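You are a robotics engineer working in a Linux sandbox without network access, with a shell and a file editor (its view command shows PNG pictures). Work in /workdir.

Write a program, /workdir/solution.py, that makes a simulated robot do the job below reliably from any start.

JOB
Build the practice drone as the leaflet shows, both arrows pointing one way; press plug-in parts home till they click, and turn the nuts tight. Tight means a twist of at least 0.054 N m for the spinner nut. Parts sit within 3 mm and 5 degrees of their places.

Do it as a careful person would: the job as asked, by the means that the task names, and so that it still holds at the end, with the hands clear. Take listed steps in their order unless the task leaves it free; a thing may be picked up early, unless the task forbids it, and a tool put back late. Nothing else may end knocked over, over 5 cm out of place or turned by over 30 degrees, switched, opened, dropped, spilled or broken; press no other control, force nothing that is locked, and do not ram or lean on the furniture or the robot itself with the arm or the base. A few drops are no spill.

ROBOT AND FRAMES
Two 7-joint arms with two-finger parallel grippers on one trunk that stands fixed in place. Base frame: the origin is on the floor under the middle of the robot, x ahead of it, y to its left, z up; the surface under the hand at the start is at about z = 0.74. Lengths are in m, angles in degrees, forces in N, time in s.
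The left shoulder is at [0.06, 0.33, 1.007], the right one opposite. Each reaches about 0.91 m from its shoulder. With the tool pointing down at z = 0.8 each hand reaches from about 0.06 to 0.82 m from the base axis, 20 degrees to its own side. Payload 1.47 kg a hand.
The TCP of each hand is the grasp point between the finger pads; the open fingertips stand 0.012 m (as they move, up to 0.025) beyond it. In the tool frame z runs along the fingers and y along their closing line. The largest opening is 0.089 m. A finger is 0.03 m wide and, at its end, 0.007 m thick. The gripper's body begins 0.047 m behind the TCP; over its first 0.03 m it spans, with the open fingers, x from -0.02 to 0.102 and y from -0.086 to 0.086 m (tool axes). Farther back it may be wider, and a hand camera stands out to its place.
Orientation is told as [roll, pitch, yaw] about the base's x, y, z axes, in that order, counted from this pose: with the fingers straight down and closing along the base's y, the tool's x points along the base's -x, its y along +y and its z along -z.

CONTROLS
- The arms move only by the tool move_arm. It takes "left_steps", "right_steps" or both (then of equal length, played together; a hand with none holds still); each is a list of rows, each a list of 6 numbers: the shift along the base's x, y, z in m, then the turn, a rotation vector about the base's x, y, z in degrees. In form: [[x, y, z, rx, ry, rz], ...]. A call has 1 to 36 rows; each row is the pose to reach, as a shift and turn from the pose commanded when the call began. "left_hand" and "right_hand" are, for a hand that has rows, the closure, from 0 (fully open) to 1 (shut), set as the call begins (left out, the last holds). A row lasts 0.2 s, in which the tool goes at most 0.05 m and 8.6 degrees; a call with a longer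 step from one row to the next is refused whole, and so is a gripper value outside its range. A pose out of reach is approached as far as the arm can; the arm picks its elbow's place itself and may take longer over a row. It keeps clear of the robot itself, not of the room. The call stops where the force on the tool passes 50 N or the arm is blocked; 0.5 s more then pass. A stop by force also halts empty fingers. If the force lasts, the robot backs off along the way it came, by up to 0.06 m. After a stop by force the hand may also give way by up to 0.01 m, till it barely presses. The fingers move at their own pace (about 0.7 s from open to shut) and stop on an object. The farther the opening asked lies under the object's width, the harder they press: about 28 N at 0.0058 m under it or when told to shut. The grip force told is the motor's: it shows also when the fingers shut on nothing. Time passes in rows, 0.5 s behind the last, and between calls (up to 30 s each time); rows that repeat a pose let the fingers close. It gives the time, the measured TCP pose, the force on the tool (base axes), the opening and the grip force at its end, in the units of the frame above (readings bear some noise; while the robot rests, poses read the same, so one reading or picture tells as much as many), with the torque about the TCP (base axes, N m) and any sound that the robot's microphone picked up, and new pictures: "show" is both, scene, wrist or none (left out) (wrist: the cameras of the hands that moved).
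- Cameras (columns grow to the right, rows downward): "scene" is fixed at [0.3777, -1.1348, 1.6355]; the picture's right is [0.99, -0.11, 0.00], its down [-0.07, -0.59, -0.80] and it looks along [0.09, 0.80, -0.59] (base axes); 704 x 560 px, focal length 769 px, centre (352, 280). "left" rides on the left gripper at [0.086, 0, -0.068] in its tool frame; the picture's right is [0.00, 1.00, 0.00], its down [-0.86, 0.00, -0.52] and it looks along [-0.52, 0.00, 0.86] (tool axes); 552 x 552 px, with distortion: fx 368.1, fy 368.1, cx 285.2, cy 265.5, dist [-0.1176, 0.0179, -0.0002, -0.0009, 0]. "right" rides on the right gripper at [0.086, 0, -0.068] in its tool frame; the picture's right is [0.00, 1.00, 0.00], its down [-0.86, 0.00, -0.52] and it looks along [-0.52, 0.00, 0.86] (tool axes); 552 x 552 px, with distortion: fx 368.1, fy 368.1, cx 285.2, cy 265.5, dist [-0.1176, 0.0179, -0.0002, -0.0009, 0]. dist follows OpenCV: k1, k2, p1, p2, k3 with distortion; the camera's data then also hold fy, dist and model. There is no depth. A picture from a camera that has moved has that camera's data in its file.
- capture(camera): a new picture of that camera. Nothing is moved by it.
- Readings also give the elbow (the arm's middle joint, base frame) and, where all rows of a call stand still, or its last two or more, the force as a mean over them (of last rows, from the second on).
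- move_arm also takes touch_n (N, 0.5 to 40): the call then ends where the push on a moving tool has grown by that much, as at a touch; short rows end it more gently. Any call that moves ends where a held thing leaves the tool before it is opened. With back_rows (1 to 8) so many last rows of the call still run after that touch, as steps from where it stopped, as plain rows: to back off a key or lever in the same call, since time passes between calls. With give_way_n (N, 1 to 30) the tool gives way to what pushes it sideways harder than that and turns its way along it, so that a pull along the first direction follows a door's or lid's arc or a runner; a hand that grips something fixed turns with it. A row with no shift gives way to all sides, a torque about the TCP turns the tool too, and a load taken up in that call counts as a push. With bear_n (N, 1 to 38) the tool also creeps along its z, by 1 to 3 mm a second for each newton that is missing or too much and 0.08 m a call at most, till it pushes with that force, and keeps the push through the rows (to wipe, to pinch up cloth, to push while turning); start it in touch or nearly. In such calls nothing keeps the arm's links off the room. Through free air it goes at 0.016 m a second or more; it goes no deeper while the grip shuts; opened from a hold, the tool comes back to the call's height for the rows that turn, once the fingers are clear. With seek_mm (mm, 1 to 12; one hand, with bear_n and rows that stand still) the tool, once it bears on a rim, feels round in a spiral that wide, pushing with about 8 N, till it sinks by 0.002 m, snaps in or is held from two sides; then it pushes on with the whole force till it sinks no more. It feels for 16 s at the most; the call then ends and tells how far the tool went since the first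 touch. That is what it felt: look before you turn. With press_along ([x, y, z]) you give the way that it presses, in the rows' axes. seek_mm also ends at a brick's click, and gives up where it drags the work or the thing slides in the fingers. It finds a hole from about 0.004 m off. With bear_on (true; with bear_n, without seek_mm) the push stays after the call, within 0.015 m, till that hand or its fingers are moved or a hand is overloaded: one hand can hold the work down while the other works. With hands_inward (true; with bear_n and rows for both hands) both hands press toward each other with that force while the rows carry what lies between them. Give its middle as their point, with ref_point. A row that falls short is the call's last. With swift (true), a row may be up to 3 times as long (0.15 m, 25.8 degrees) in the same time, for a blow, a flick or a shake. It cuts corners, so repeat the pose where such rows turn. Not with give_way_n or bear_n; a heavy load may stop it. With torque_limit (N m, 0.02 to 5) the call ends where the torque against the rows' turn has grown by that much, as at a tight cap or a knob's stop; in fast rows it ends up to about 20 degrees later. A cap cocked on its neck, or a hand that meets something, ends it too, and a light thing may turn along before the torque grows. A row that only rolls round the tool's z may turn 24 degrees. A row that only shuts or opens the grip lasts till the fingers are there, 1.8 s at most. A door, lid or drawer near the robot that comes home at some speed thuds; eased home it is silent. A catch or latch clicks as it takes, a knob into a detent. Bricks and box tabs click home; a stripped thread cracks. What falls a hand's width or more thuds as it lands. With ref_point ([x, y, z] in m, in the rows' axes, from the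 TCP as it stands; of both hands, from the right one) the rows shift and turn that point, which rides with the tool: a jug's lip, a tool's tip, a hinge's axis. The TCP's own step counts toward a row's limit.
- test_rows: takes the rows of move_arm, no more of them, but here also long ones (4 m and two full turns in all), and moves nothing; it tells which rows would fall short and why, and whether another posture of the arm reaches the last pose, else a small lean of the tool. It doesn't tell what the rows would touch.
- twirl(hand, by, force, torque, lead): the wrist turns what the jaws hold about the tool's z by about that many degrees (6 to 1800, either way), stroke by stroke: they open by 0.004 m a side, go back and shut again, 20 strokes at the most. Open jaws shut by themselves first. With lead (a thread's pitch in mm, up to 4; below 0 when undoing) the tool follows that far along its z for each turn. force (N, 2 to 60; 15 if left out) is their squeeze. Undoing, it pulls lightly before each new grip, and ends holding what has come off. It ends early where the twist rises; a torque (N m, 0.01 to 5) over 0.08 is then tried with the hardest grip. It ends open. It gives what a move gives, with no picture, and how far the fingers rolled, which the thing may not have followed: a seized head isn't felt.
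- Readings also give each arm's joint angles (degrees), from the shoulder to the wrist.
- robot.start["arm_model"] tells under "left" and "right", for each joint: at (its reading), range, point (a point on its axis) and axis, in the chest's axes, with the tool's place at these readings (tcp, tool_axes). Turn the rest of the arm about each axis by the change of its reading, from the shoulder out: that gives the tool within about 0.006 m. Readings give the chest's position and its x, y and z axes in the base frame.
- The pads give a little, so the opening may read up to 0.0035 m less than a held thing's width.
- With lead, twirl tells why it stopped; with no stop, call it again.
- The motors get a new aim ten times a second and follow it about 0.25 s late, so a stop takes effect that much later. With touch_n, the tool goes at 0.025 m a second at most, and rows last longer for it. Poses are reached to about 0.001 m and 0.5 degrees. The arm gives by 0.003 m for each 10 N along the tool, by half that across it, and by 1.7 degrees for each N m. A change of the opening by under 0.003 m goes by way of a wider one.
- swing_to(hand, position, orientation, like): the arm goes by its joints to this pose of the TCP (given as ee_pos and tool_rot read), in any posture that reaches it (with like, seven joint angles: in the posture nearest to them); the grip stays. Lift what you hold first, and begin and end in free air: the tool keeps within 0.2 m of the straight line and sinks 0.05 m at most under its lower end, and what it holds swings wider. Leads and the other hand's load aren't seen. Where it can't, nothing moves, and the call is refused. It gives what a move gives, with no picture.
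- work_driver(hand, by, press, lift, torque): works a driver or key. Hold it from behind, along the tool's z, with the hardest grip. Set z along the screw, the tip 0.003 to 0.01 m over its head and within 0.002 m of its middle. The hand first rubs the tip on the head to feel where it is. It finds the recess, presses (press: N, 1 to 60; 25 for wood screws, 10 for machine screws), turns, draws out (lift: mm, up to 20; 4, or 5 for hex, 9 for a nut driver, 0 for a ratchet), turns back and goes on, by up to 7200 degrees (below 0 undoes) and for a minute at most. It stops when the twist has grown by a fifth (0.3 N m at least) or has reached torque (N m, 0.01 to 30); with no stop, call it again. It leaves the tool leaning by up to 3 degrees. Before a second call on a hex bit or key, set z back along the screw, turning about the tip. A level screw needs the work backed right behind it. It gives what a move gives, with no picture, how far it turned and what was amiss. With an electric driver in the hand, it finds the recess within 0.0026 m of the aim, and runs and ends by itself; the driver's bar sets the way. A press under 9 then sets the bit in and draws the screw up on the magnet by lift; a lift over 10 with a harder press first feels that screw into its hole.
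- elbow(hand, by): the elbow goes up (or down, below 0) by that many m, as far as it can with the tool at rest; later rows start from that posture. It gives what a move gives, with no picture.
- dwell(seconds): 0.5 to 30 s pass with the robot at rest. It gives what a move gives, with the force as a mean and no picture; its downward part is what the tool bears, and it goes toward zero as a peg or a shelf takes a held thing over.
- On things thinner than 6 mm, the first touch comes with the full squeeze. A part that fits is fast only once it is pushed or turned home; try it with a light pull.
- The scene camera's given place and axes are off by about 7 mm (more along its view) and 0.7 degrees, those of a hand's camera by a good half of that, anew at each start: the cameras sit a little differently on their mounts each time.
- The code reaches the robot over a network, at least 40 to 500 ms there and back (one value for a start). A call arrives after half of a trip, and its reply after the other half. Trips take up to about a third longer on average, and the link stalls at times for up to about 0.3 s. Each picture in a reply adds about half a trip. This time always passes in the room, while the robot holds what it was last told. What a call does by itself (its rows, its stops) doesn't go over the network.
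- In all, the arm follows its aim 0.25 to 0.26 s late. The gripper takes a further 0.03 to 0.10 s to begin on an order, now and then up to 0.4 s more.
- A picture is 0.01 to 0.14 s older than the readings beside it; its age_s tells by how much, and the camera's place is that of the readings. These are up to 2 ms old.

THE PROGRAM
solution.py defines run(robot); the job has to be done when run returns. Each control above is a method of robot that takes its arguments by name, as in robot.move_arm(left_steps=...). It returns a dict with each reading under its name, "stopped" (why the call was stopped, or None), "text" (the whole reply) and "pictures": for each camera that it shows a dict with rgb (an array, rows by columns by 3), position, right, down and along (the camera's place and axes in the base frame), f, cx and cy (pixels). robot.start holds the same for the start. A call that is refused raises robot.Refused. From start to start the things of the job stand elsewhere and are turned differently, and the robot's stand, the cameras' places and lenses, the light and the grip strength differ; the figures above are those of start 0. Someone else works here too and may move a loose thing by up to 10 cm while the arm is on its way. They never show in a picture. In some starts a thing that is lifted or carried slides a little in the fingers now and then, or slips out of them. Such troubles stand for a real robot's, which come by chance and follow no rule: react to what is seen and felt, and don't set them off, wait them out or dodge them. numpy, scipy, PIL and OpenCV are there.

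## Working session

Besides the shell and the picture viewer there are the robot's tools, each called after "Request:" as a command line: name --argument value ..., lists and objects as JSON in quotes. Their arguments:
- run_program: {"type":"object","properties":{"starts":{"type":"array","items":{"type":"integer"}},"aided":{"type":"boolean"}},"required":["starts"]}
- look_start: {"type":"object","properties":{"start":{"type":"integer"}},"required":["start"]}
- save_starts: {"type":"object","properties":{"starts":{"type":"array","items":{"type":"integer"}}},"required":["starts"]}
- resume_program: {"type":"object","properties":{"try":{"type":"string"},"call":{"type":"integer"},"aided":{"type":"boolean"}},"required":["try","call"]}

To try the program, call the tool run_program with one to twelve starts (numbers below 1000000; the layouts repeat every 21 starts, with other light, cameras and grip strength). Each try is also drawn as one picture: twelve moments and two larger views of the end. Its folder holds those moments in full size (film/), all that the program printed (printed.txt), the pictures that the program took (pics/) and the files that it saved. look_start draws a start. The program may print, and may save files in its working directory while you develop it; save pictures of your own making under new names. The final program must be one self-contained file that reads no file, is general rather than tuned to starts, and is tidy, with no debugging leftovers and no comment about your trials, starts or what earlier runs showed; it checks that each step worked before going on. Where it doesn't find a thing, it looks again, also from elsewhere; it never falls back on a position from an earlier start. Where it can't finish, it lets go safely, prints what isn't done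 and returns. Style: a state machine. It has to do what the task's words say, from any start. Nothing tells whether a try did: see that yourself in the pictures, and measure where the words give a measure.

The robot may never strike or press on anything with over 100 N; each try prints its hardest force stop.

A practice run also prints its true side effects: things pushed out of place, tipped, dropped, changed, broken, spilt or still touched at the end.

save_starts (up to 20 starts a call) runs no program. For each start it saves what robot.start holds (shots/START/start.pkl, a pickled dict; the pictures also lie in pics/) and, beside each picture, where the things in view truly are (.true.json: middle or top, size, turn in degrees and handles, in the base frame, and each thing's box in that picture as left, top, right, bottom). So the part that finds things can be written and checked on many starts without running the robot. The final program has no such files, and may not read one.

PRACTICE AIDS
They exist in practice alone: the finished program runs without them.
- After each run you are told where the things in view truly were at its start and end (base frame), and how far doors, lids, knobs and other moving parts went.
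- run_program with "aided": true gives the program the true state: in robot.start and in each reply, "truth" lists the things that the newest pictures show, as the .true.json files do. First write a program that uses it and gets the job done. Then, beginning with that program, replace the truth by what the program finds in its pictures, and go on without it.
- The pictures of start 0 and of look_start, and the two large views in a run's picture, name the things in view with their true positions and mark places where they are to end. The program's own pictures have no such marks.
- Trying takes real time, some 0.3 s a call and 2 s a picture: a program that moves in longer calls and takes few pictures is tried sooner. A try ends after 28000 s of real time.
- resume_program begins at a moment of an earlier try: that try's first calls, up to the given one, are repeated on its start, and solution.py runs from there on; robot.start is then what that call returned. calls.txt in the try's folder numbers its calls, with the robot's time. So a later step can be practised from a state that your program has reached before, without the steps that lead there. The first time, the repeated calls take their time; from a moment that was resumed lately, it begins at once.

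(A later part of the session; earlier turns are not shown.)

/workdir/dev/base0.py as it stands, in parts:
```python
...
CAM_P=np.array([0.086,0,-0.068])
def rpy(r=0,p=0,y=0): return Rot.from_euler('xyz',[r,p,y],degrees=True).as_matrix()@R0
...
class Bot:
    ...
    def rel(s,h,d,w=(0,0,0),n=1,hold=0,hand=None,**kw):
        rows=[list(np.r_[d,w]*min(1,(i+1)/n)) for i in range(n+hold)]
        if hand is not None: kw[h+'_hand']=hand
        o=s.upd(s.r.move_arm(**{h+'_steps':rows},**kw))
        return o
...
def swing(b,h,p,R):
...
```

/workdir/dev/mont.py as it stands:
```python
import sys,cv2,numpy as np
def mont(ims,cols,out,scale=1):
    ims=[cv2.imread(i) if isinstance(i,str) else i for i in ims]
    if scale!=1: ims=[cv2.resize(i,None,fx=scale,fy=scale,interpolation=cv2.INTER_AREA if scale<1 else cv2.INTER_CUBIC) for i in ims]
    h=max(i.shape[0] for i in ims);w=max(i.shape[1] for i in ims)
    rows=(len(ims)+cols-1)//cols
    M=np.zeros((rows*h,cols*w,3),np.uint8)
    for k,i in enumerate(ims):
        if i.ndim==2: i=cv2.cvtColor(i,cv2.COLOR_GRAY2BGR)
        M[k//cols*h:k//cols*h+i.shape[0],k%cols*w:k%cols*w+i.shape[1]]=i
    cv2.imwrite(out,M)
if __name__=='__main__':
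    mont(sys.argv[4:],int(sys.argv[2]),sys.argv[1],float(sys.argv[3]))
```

View /workdir/tmp/c.png

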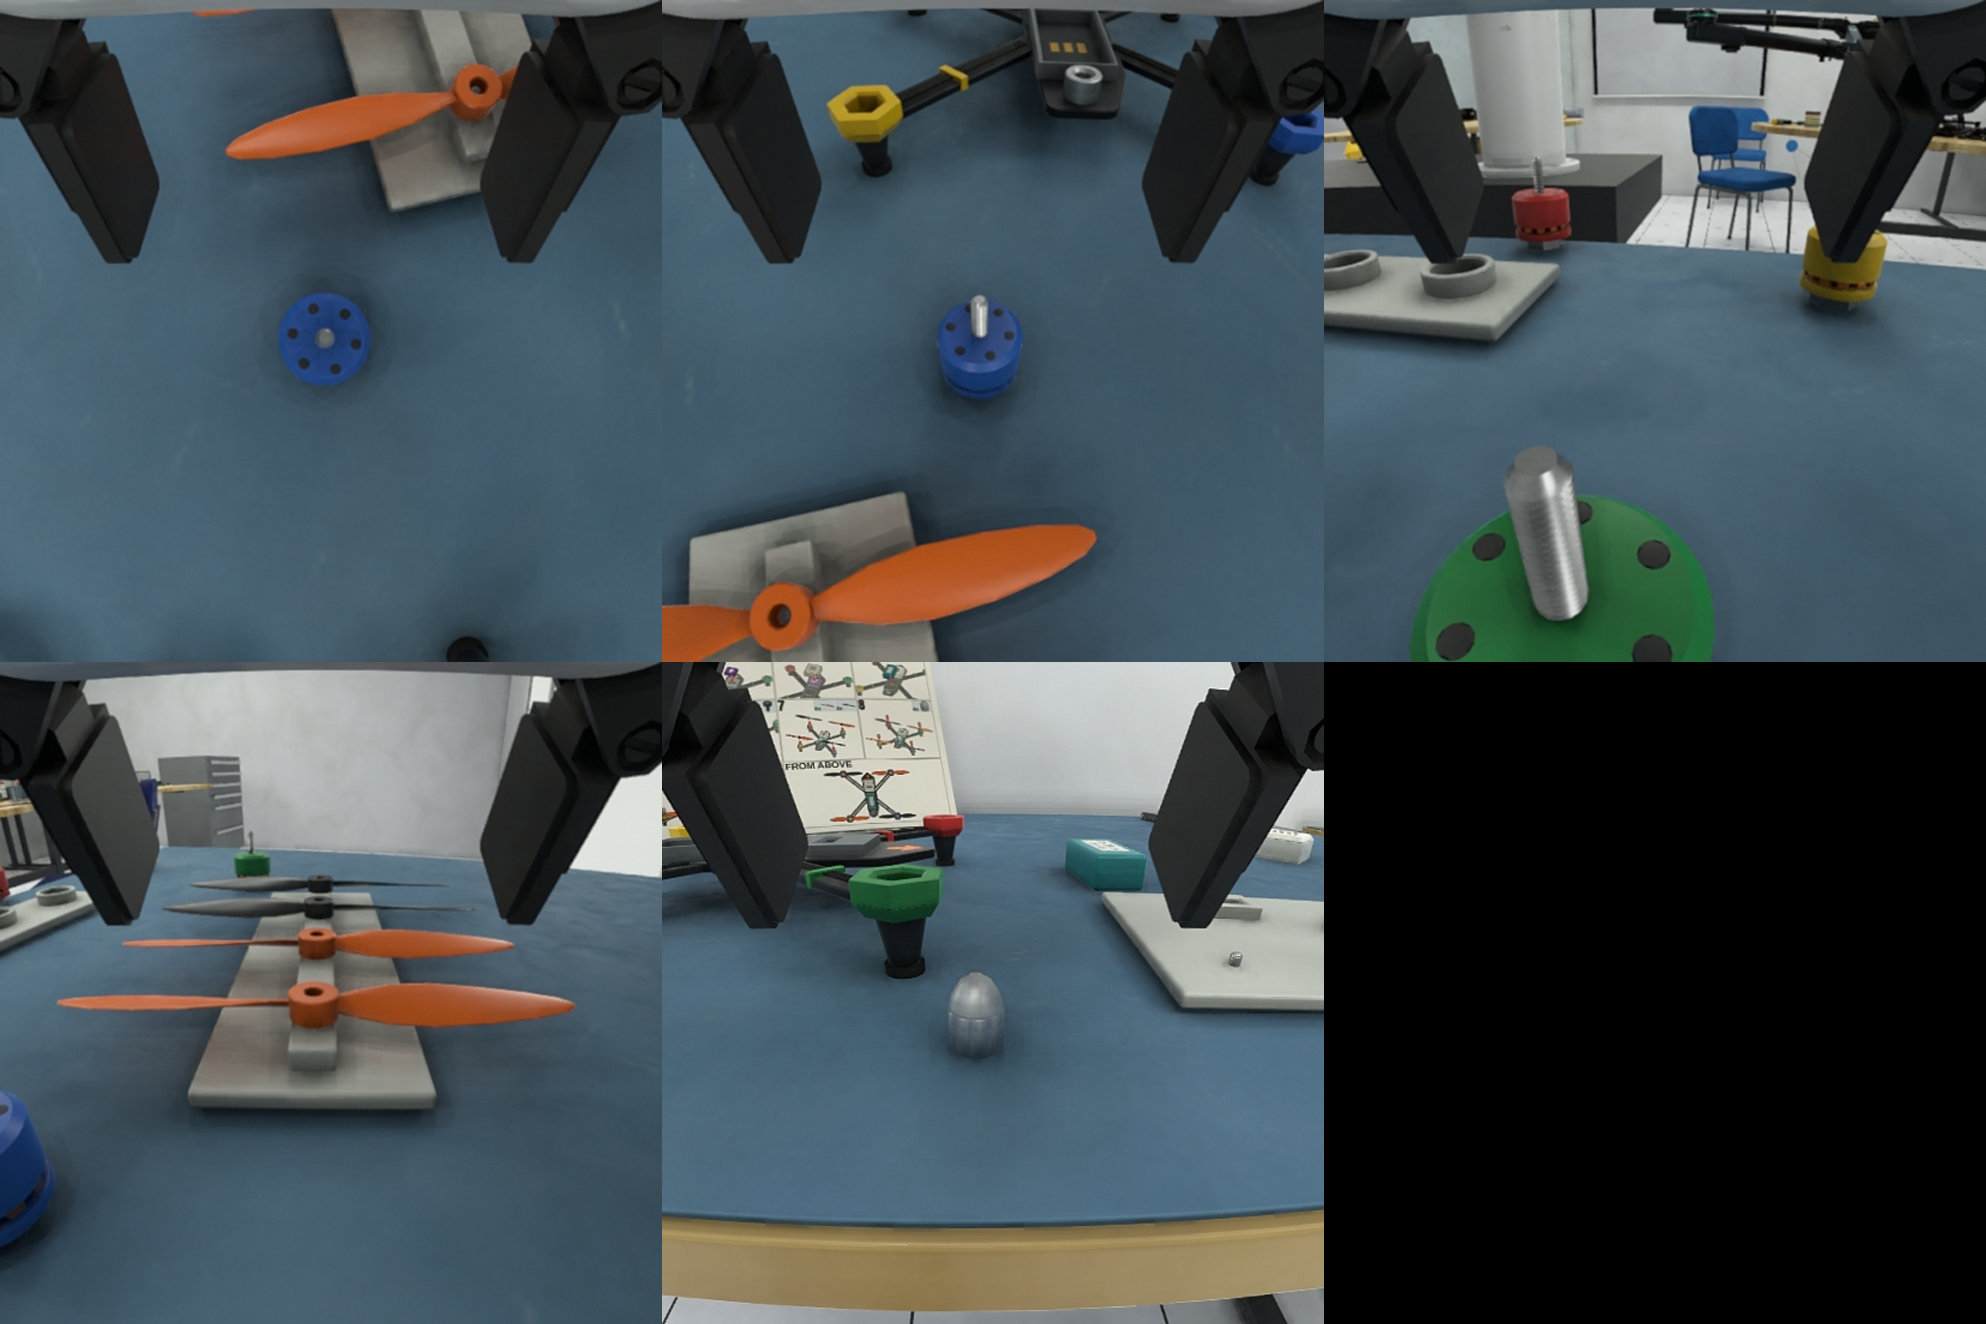

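View /workdir/tmp/d.png

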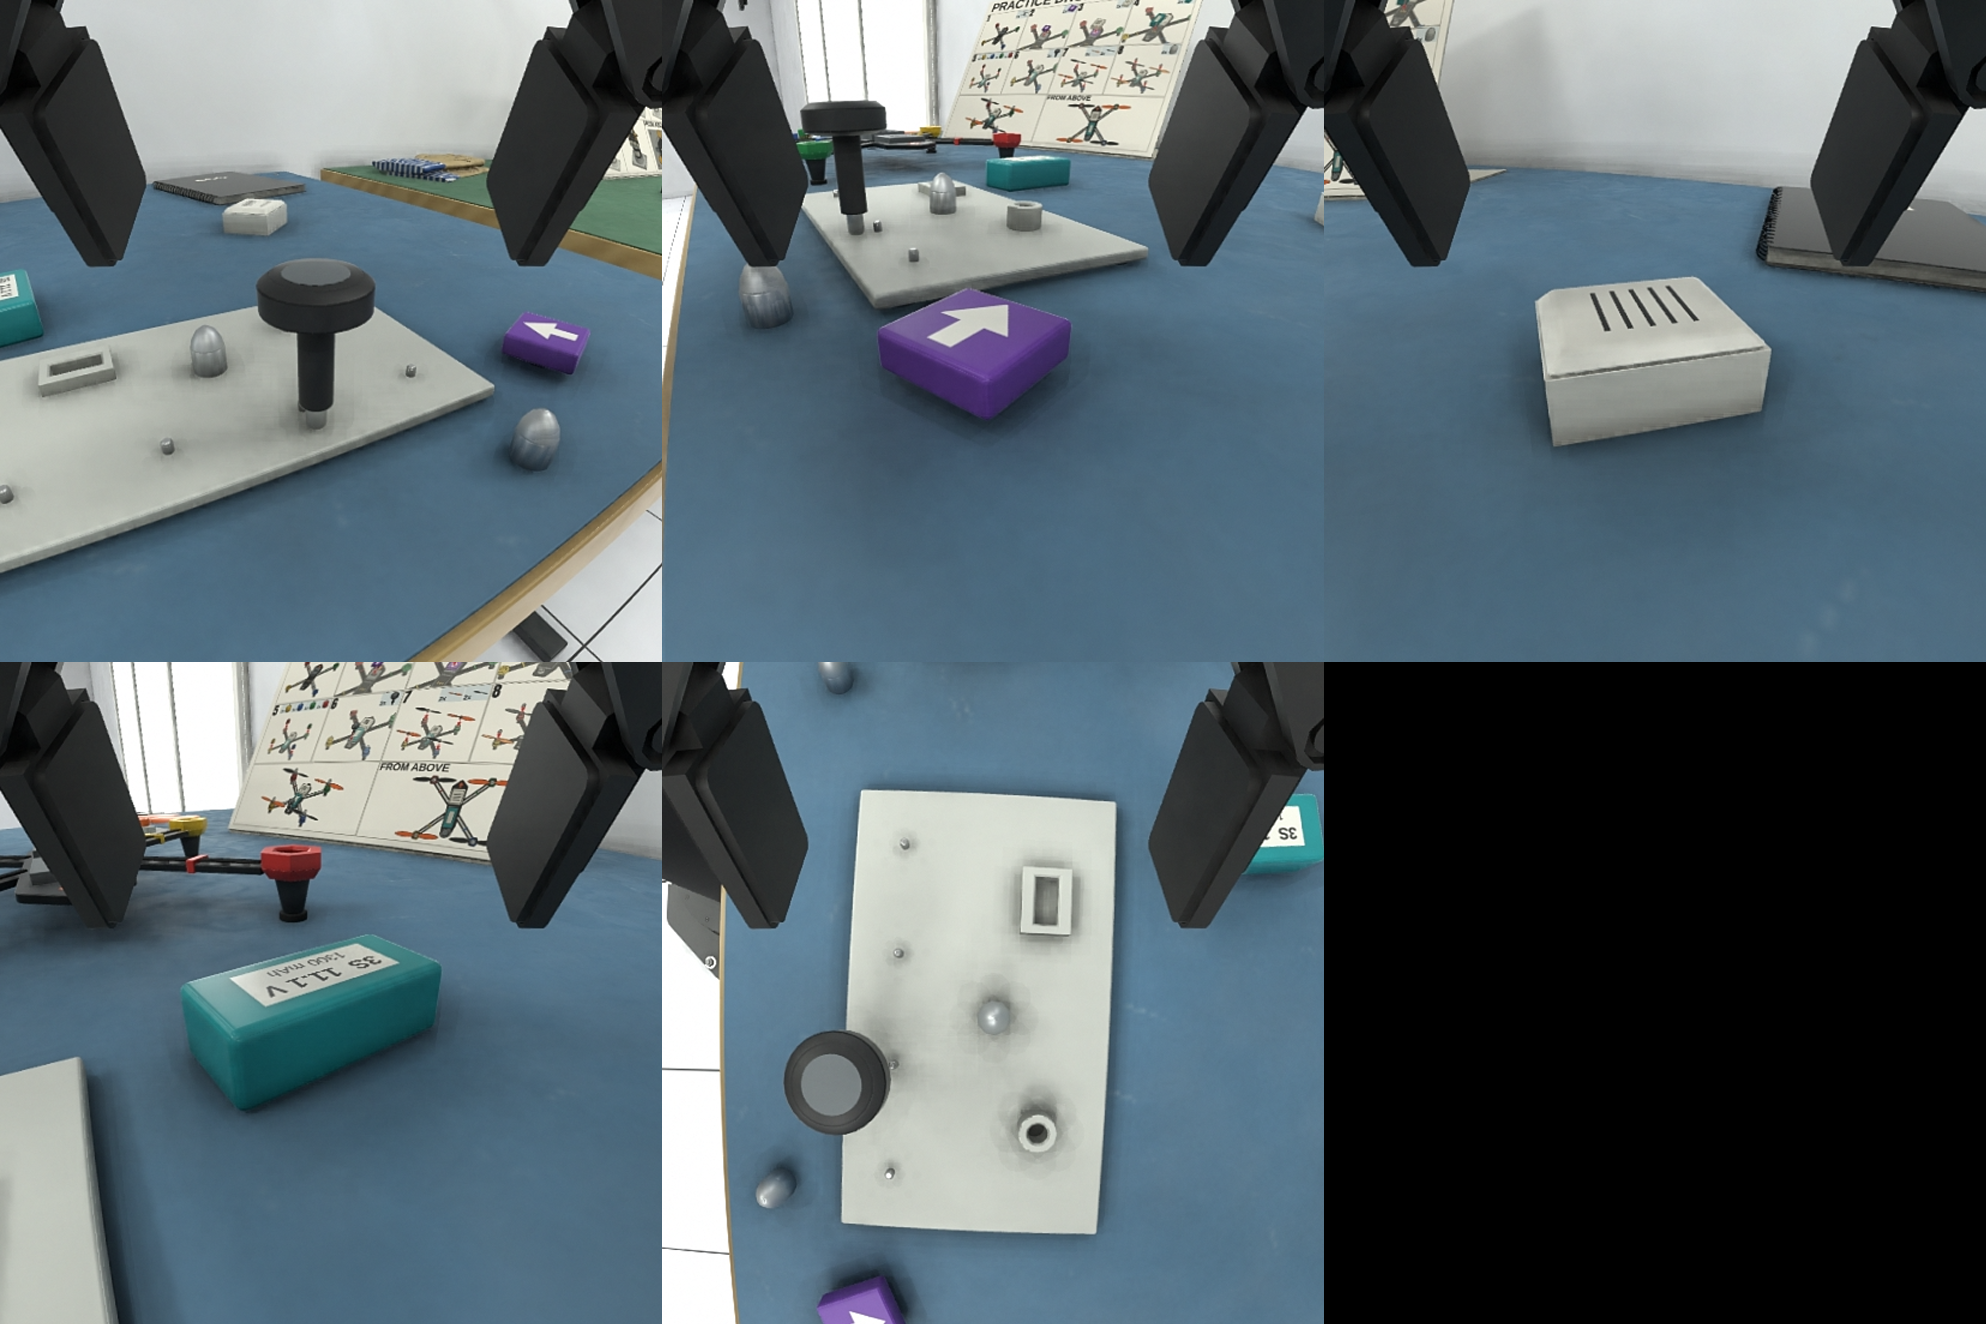

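```bash
cd /workdir; python3 dev/mont.py tmp/a.png 4 0.85 shots/{1,2,4,7,10,13,14,17,19,15,11,18}/pics/000_right.png
python3 dev/mont.py tmp/b.png 4 0.85 shots/{1,3,4,5,8,9,10,13,17,20,11,18}/pics/000_left.png
python3 - <<'E'
import pickle,glob,numpy as np
exec(open('dev/base0.py').read())
np.set_printoptions(suppress=True,linewidth=200)
for f in sorted(glob.glob('runs/004_start0/*.pkl')):
    d=pickle.load(open(f,'rb'));p=d['pic'];r=d['read']
    h='left' if np.linalg.norm(p['position']-r['left_ee_pos'])<0.13 else 'right'
    R=rpy(*r[h+'_tool_rot']);C=np.c_[p['right'],p['down'],p['along']]
    print(f[-10:],h,(R.T@(p['position']-r[h+'_ee_pos'])*1e3).round(2),Rot.from_matrix(R.T@C).as_euler('xyz',degrees=True).round(2),p['age_s'])
E
```

```text
0/bat1.pkl right [ 86.33  -0.71 -67.95] [-31.1   -0.09  90.  ] 0.029
0/can1.pkl right [ 86.69  -0.47 -67.26] [-31.14  -0.05  89.94] 0.042
t0/fc1.pkl right [ 86.53  -0.84 -67.98] [-31.06  -0.05  89.96] 0.05
t0/fr0.pkl right [ 86.32   0.23 -67.98] [-31.17  -0.01  89.96] 0.052
t0/fr1.pkl right [ 86.77   0.5  -67.88] [-31.17   0.1   90.02] 0.026
t0/fr2.pkl right [ 86.29   0.55 -67.5 ] [-31.17   0.09  90.  ] 0.037
t0/fr3.pkl right [ 86.26  -0.39 -67.48] [-31.13  -0.07  90.03] 0.048
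t0/fr4.pkl right [ 86.53   0.4  -67.7 ] [-31.17   0.03  90.01] 0.022
t0/fr5.pkl right [ 86.23  -0.41 -67.54] [-31.11  -0.09  90.01] 0.02
/hold1.pkl right [ 87.18  -0.43 -67.43] [-31.09  -0.06  90.01] 0.033
/leaf4.pkl left [ 86.38   0.09 -68.55] [-31.13  -0.08  90.  ] 0.037
/mast1.pkl right [ 86.22   0.16 -67.45] [-31.15  -0.04  89.99] 0.039
0/mot1.pkl left [ 87.09   0.13 -68.14] [-31.16  -0.02  90.05] 0.048
0/mot2.pkl left [ 86.46  -0.37 -68.3 ] [-31.19   0.06  90.  ] 0.023
0/mot3.pkl left [ 86.13   0.21 -68.09] [-31.07   0.04  90.06] 0.031
0/nut1.pkl right [ 86.33   0.01 -67.61] [-31.1   -0.06  90.02] 0.028
/prop2.pkl left [ 86.04   0.45 -68.48] [-31.09  -0.04  89.98] 0.045
```

View /workdir/tmp/a.png

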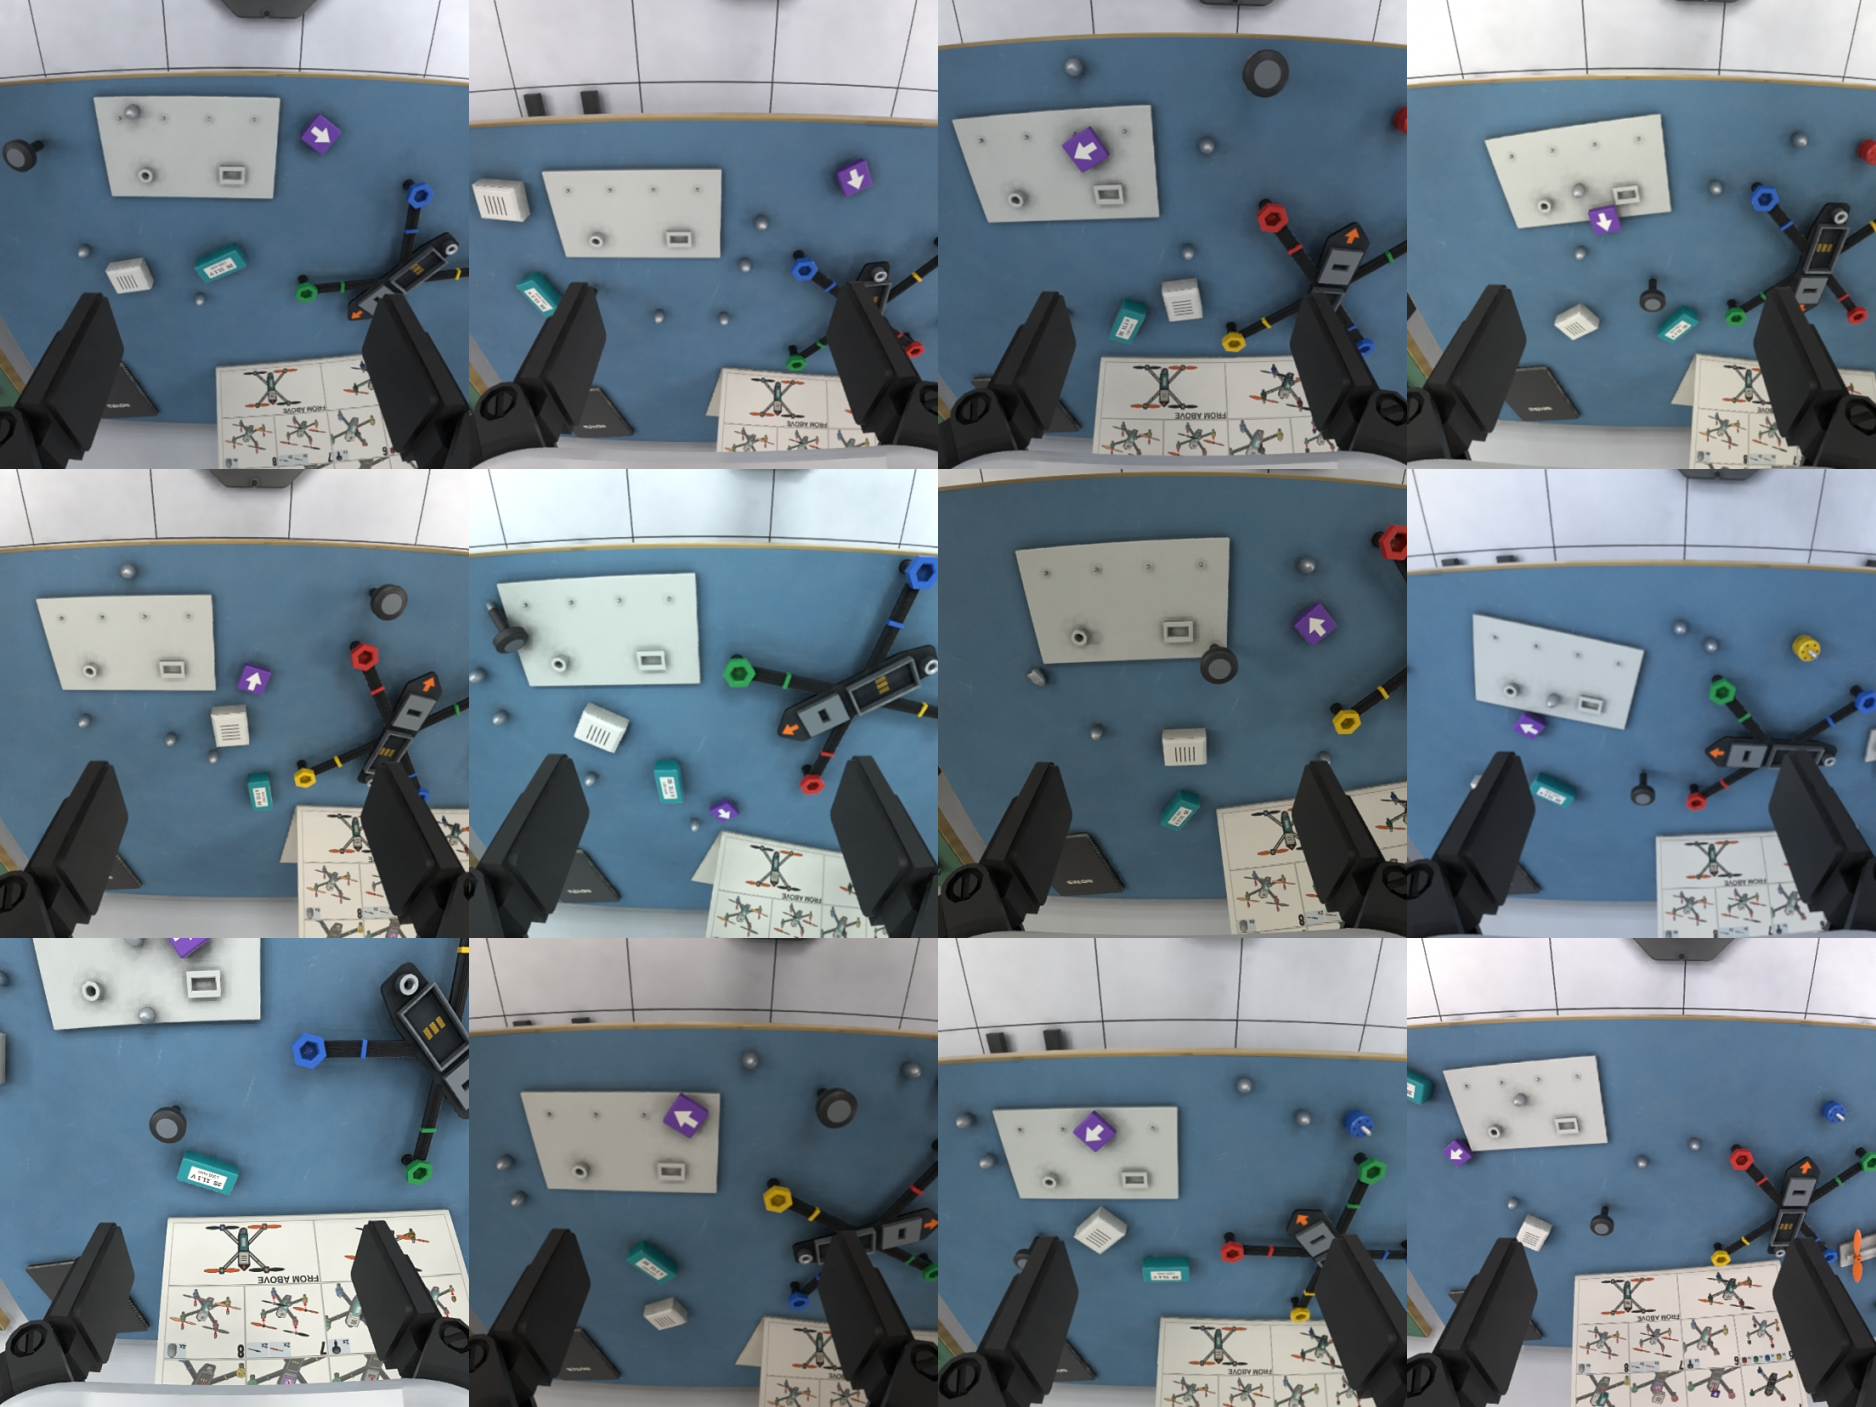

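View /workdir/tmp/b.png

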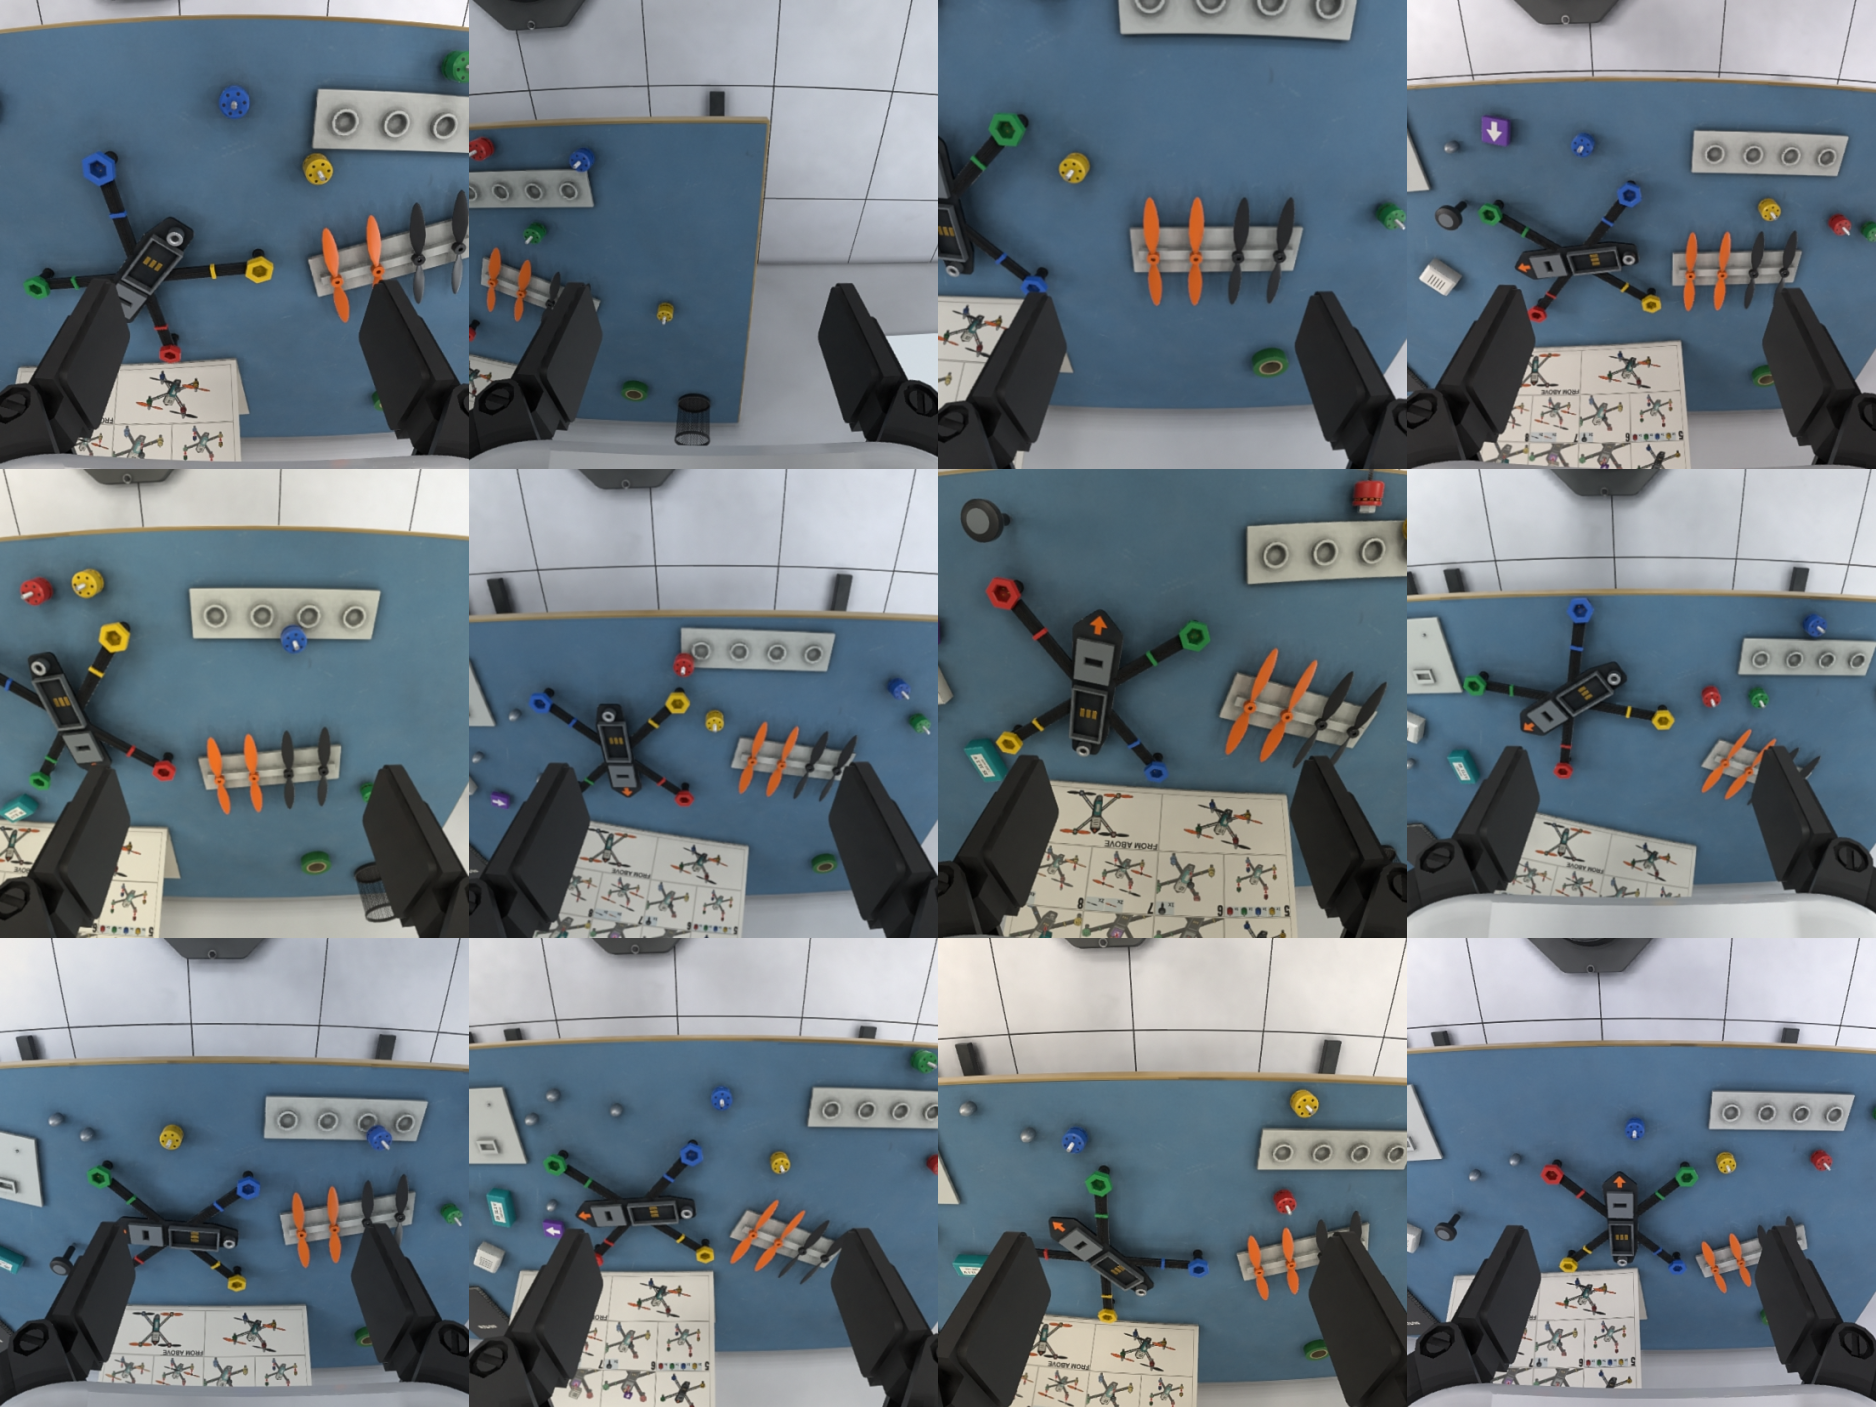

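```bash
cd /workdir; cat >> dev/base0.py <<'E'
def shot(b,h,name):
    o=b.rel(h,[0,0,0],n=1,show='wrist')
    pic=o['pictures'][h]
    pickle.dump(dict(pic=pic,hand=h,read={k:v for k,v in o.items() if k!='pictures'}),open(name+'.pkl','wb'))
    cv2.imwrite(name+'.png',pic['rgb'][:,:,::-1]); return o
def vlook(b,h,target,dist,pitch,yaw,name):
    R=rpy(0,pitch,yaw); a=R@np.array([-0.5177,0,0.8556])
    p=np.array(target)-a*dist-R@CAM_P
    if swing(b,h,p,R) is None: return
    return shot(b,h,name)
E
cat > dev/e3.py <<'E'
def run(robot):
    b=Bot(robot); t=time.time()
    c=np.array([0.551,0.032,0.775])
    for h,oh,sg in (('right','left',1),('left','right',-1)):
        swing(b,oh,[0.35,sg*0.5,1.0],rpy(0,0,-90*-sg))
        k=0
        for yaw,pitch,dist,off in [(0,0,0.3,(0,0)),(0,0,0.17,(0,0)),(0,0,0.17,(-.1,.1)),(0,0,0.17,(-.1,-.1)),(-45,0,.2,(0.03,0.03)),(-90,0,.17,(0,0)),(-90,0,.3,(0,0)),(-90,31,.28,(0,0)),(-90,-20,.25,(0,0)),(-135,20,.2,(-.05,0)),(-180,0,.2,(-.1,0)),(-180,31,.28,(0,0)),(-180,31,.16,(0,0)),(-270,0,.17,(0,0)),(-270,0,.28,(0,0)),(-270,31,.2,(0,0))]:
            vlook(b,h,c+[off[0],off[1],0],dist,pitch,yaw*sg,f'{h}{k:02d}');k+=1
    # gripper views
    swing(b,'left',[0.45,0.3,1.05],rpy(0,0,90))
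    swing(b,'right',[0.45,-0.08,0.9],rpy(0,0,0))
    vlook(b,'left',[0.45,-0.08,0.98],0.33,-55,-90,'grip0')
    swing(b,'right',[0.45,-0.08,0.9],rpy(0,0,90))
    for i,cl in enumerate((0,0.25,0.5,0.75,1)):
        o=b.rel('right',[0,0,0],hand=cl,hold=1); print(cl,o['right_grip_width'],o['right_gripper_force'],o['time_s'])
        shot(b,'left',f'grip{i+1}')
    swing(b,'right',[0.45,-0.08,0.9],rpy(0,0,0));shot(b,'left','grip6')
    swing(b,'left',[0.35,0.5,1.05],rpy(0,0,-90))
    vlook(b,'right',[0.97,0.11,0.9],0.27,-32,10,'leafA')
    print(time.time()-t)
E
cat dev/base0.py dev/e3.py > solution.py
```

```text
(no output)
```

Request:
run_program --starts '[0]' --aided true

```text
start 0: the program ran to its end; ended at 128 s after 83 calls; force stops 0; side effects: none; picture: runs/005_start0/film.png
truly, at the start (base frame, m): practice drone frame middle [0.551, 0.032, 0.761], turned 179.0 degrees; black propeller middle [0.612, 0.5, 0.761], turned 15.0 degrees; orange propeller middle [0.639, 0.395, 0.761], turned 15.0 degrees; black propeller middle [0.626, 0.447, 0.761], turned 15.0 degrees; orange propeller middle [0.653, 0.343, 0.761], turned 15.0 degrees; red motor middle [0.35, 0.47, 0.763], turned -163.0 degrees; green motor middle [0.46, 0.542, 0.763], turned -59.0 degrees; blue motor middle [0.602, 0.26, 0.763], turned -10.0 degrees; yellow motor middle [0.4, 0.606, 0.763], turned -96.0 degrees; spinner nut middle [0.392, -0.101, 0.751], turned 153.0 degrees; spinner nut middle [0.401, 0.048, 0.751], turned -93.0 degrees; spinner nut middle [0.365, -0.371, 0.751], turned -77.0 degrees; spinner nut middle [0.475, -0.284, 0.759], turned 132.0 degrees; flight controller middle [0.409, -0.439, 0.749], turned -69.0 degrees; white canopy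 middle [0.736, -0.419, 0.753], turned -136.0 degrees; flight battery middle [0.604, -0.191, 0.752], turned 95.0 degrees
truly, at the end (base frame, m): practice drone frame middle [0.551, 0.032, 0.761], turned 179.0 degrees; black propeller middle [0.612, 0.5, 0.761], turned 15.0 degrees; orange propeller middle [0.639, 0.395, 0.761], turned 15.0 degrees; black propeller middle [0.626, 0.447, 0.761], turned 15.0 degrees; orange propeller middle [0.653, 0.343, 0.761], turned 15.0 degrees; red motor middle [0.35, 0.47, 0.763], turned -163.0 degrees; blue motor middle [0.602, 0.26, 0.763], turned -10.0 degrees; spinner nut middle [0.392, -0.101, 0.751], turned 153.0 degrees; spinner nut middle [0.401, 0.048, 0.751], turned -93.0 degrees; spinner nut middle [0.365, -0.371, 0.751], turned -77.0 degrees; spinner nut middle [0.475, -0.284, 0.759], turned 132.0 degrees; flight controller middle [0.409, -0.439, 0.749], turned -69.0 degrees; white canopy middle [0.736, -0.419, 0.753], turned -136.0 degrees; flight battery middle [0.604, -0.191, 0.752], turned 95.0 degrees; antenna mast middle [0.416, -0.306, 0.778], turned -123.0 degrees; small parts holder middle [0.468, -0.281, 0.75], turned -93.0 degrees
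 0.1 -0.6] [-0.1 -0.   0.1] None
swing t 71.2 ik [ 43.9  49.6   0.   54.7 -14.3  89.9 -44.3] 0.0 got [44.0, 49.4, -0.4, 55.0, -13.8, 89.6, -44.5] err mm [0.4 0.4 0.5] [-0.2  0.1  0. ] None
swing t 74.5 ik [ 33.2   5.    0.  134.2  11.   21.5 -21.3] 0.0 got [32.5, 5.0, 0.8, 134.2, 10.6, 21.5, -20.8] err mm [-0.3  0.  -0. ] [0.  0.  0.2] None
swing t 77.2 ik [ 36.1  12.6   0.  116.6   0.   50.8  36.1] 0.0 got [39.3, 12.7, -3.3, 116.5, 1.1, 50.8, 35.4] err mm [-0.2 -0.4 -0.1] [-0.1  0.1  0. ] None
swing t 79.6 ik [ 37.4   1.4   0.  126.9 -36.7  31.6  65.6] 0.0 got [44.9, 1.4, -7.5, 126.7, -36.1, 31.7, 65.3] err mm [ 0.3 -0.5  0.5] [0.  0.1 0. ] None
swing t 81.8 ik [ 34.3  15.6   0.  128.3 -61.   19.4  89.9] 0.0 got [34.5, 15.7, 0.0, 128.1, -61.5, 19.7, 90.6] err mm [-0.3 -1.   0.3] [ 0.1 -0.3  0.2] None
swing t 84.6 ik [ 31.1  26.6   0.  100.8   0.   52.6 121.1] 0.0 got [30.7, 26.8, 0.4, 100.5, -0.1, 52.9, 121.1] err mm [ 0.1 -0.2 -0.3] [0.  0.3 0. ] None
swing t 87.2 ik [ 26.   15.4   0.  100.9   0.   63.7 116. ] 0.0 got [27.0, 15.7, -1.1, 100.6, 0.4, 63.9, 115.5] err mm [-0.1 -1.  -0.5] [ 0.   0.2 -0.2] None
swing t 90.4 ik [ 43.4  49.3   0.   61.  -22.   92.  137. ] 0.0 got [43.2, 49.4, 0.3, 60.8, -22.2, 92.2, 137.1] err mm [ 0.  -0.1 -0.1] [0. 0. 0.] None
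swing t 96.4 ik [  4.4 -17.1   0.  120.8  -0.   76.3 -85.6] 0.0 got [5.0, -17.2, -0.5, 120.8, 0.0, 76.4, -85.7] err mm [-0.5 -0.2  0.2] [-0.2  0.  -0.1] None
swing t 98.4 ik [  32.7    3.4    0.   124.6   -0.    52.  -147.3] 0.0 got [24.9, 3.4, 8.1, 124.6, -0.7, 51.9, -146.6] err mm [-0.1  1.5  0.3] [ 0.  -0.2  0. ] None
swing t 102.1 ik [  0.4 -13.    0.  132.8  58.8  73.2  65. ] 0.0 got [-0.6, -13.0, 0.9, 132.7, 58.8, 73.2, 65.0] err mm [ 0.2  0.5 -0.3] [ 0.2 -0.1 -0. ] None
swing t 109.0 ik [ 32.7   3.4   0.  124.6  -0.   52.  122.7] 0.0 got [29.9, 3.2, 2.7, 124.8, -0.2, 51.8, 122.7] err mm [ 0.2 -0.5 -0.1] [ 0.1 -0.1 -0. ] None
0 0.0887 0.0 110.0
0.25 0.0666 0.1 112.1
0.5 0.0441 0.1 114.1
0.75 0.0219 0.0 116.2
1 0.0 22.8 118.3
swing t 125.2 ik [  32.7    3.4    0.   124.6   -0.    52.  -147.3] 0.0 got [20.4, 3.4, 12.5, 124.6, -0.9, 51.9, -146.5] err mm [-0.1  0.6  0. ] [ 0.1 -0.  -0.1] None
swing t 128.1 ik [-30.4 -28.    0.  129.7  -0.   78.3  59.6] 0.0 got [-30.1, -28.1, -0.5, 129.8, 0.2, 78.1, 59.6] err mm [-0.1 -0.2  0.1] [-0.2 -0.3  0.1] None
REFUSED it found no way there; nothing moved [0.84  0.087 1.01 ] [  31.3   73.     0.    10.    -8.9   77.3 -164. ] 0.11139983738718832
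78.23130750656128
```

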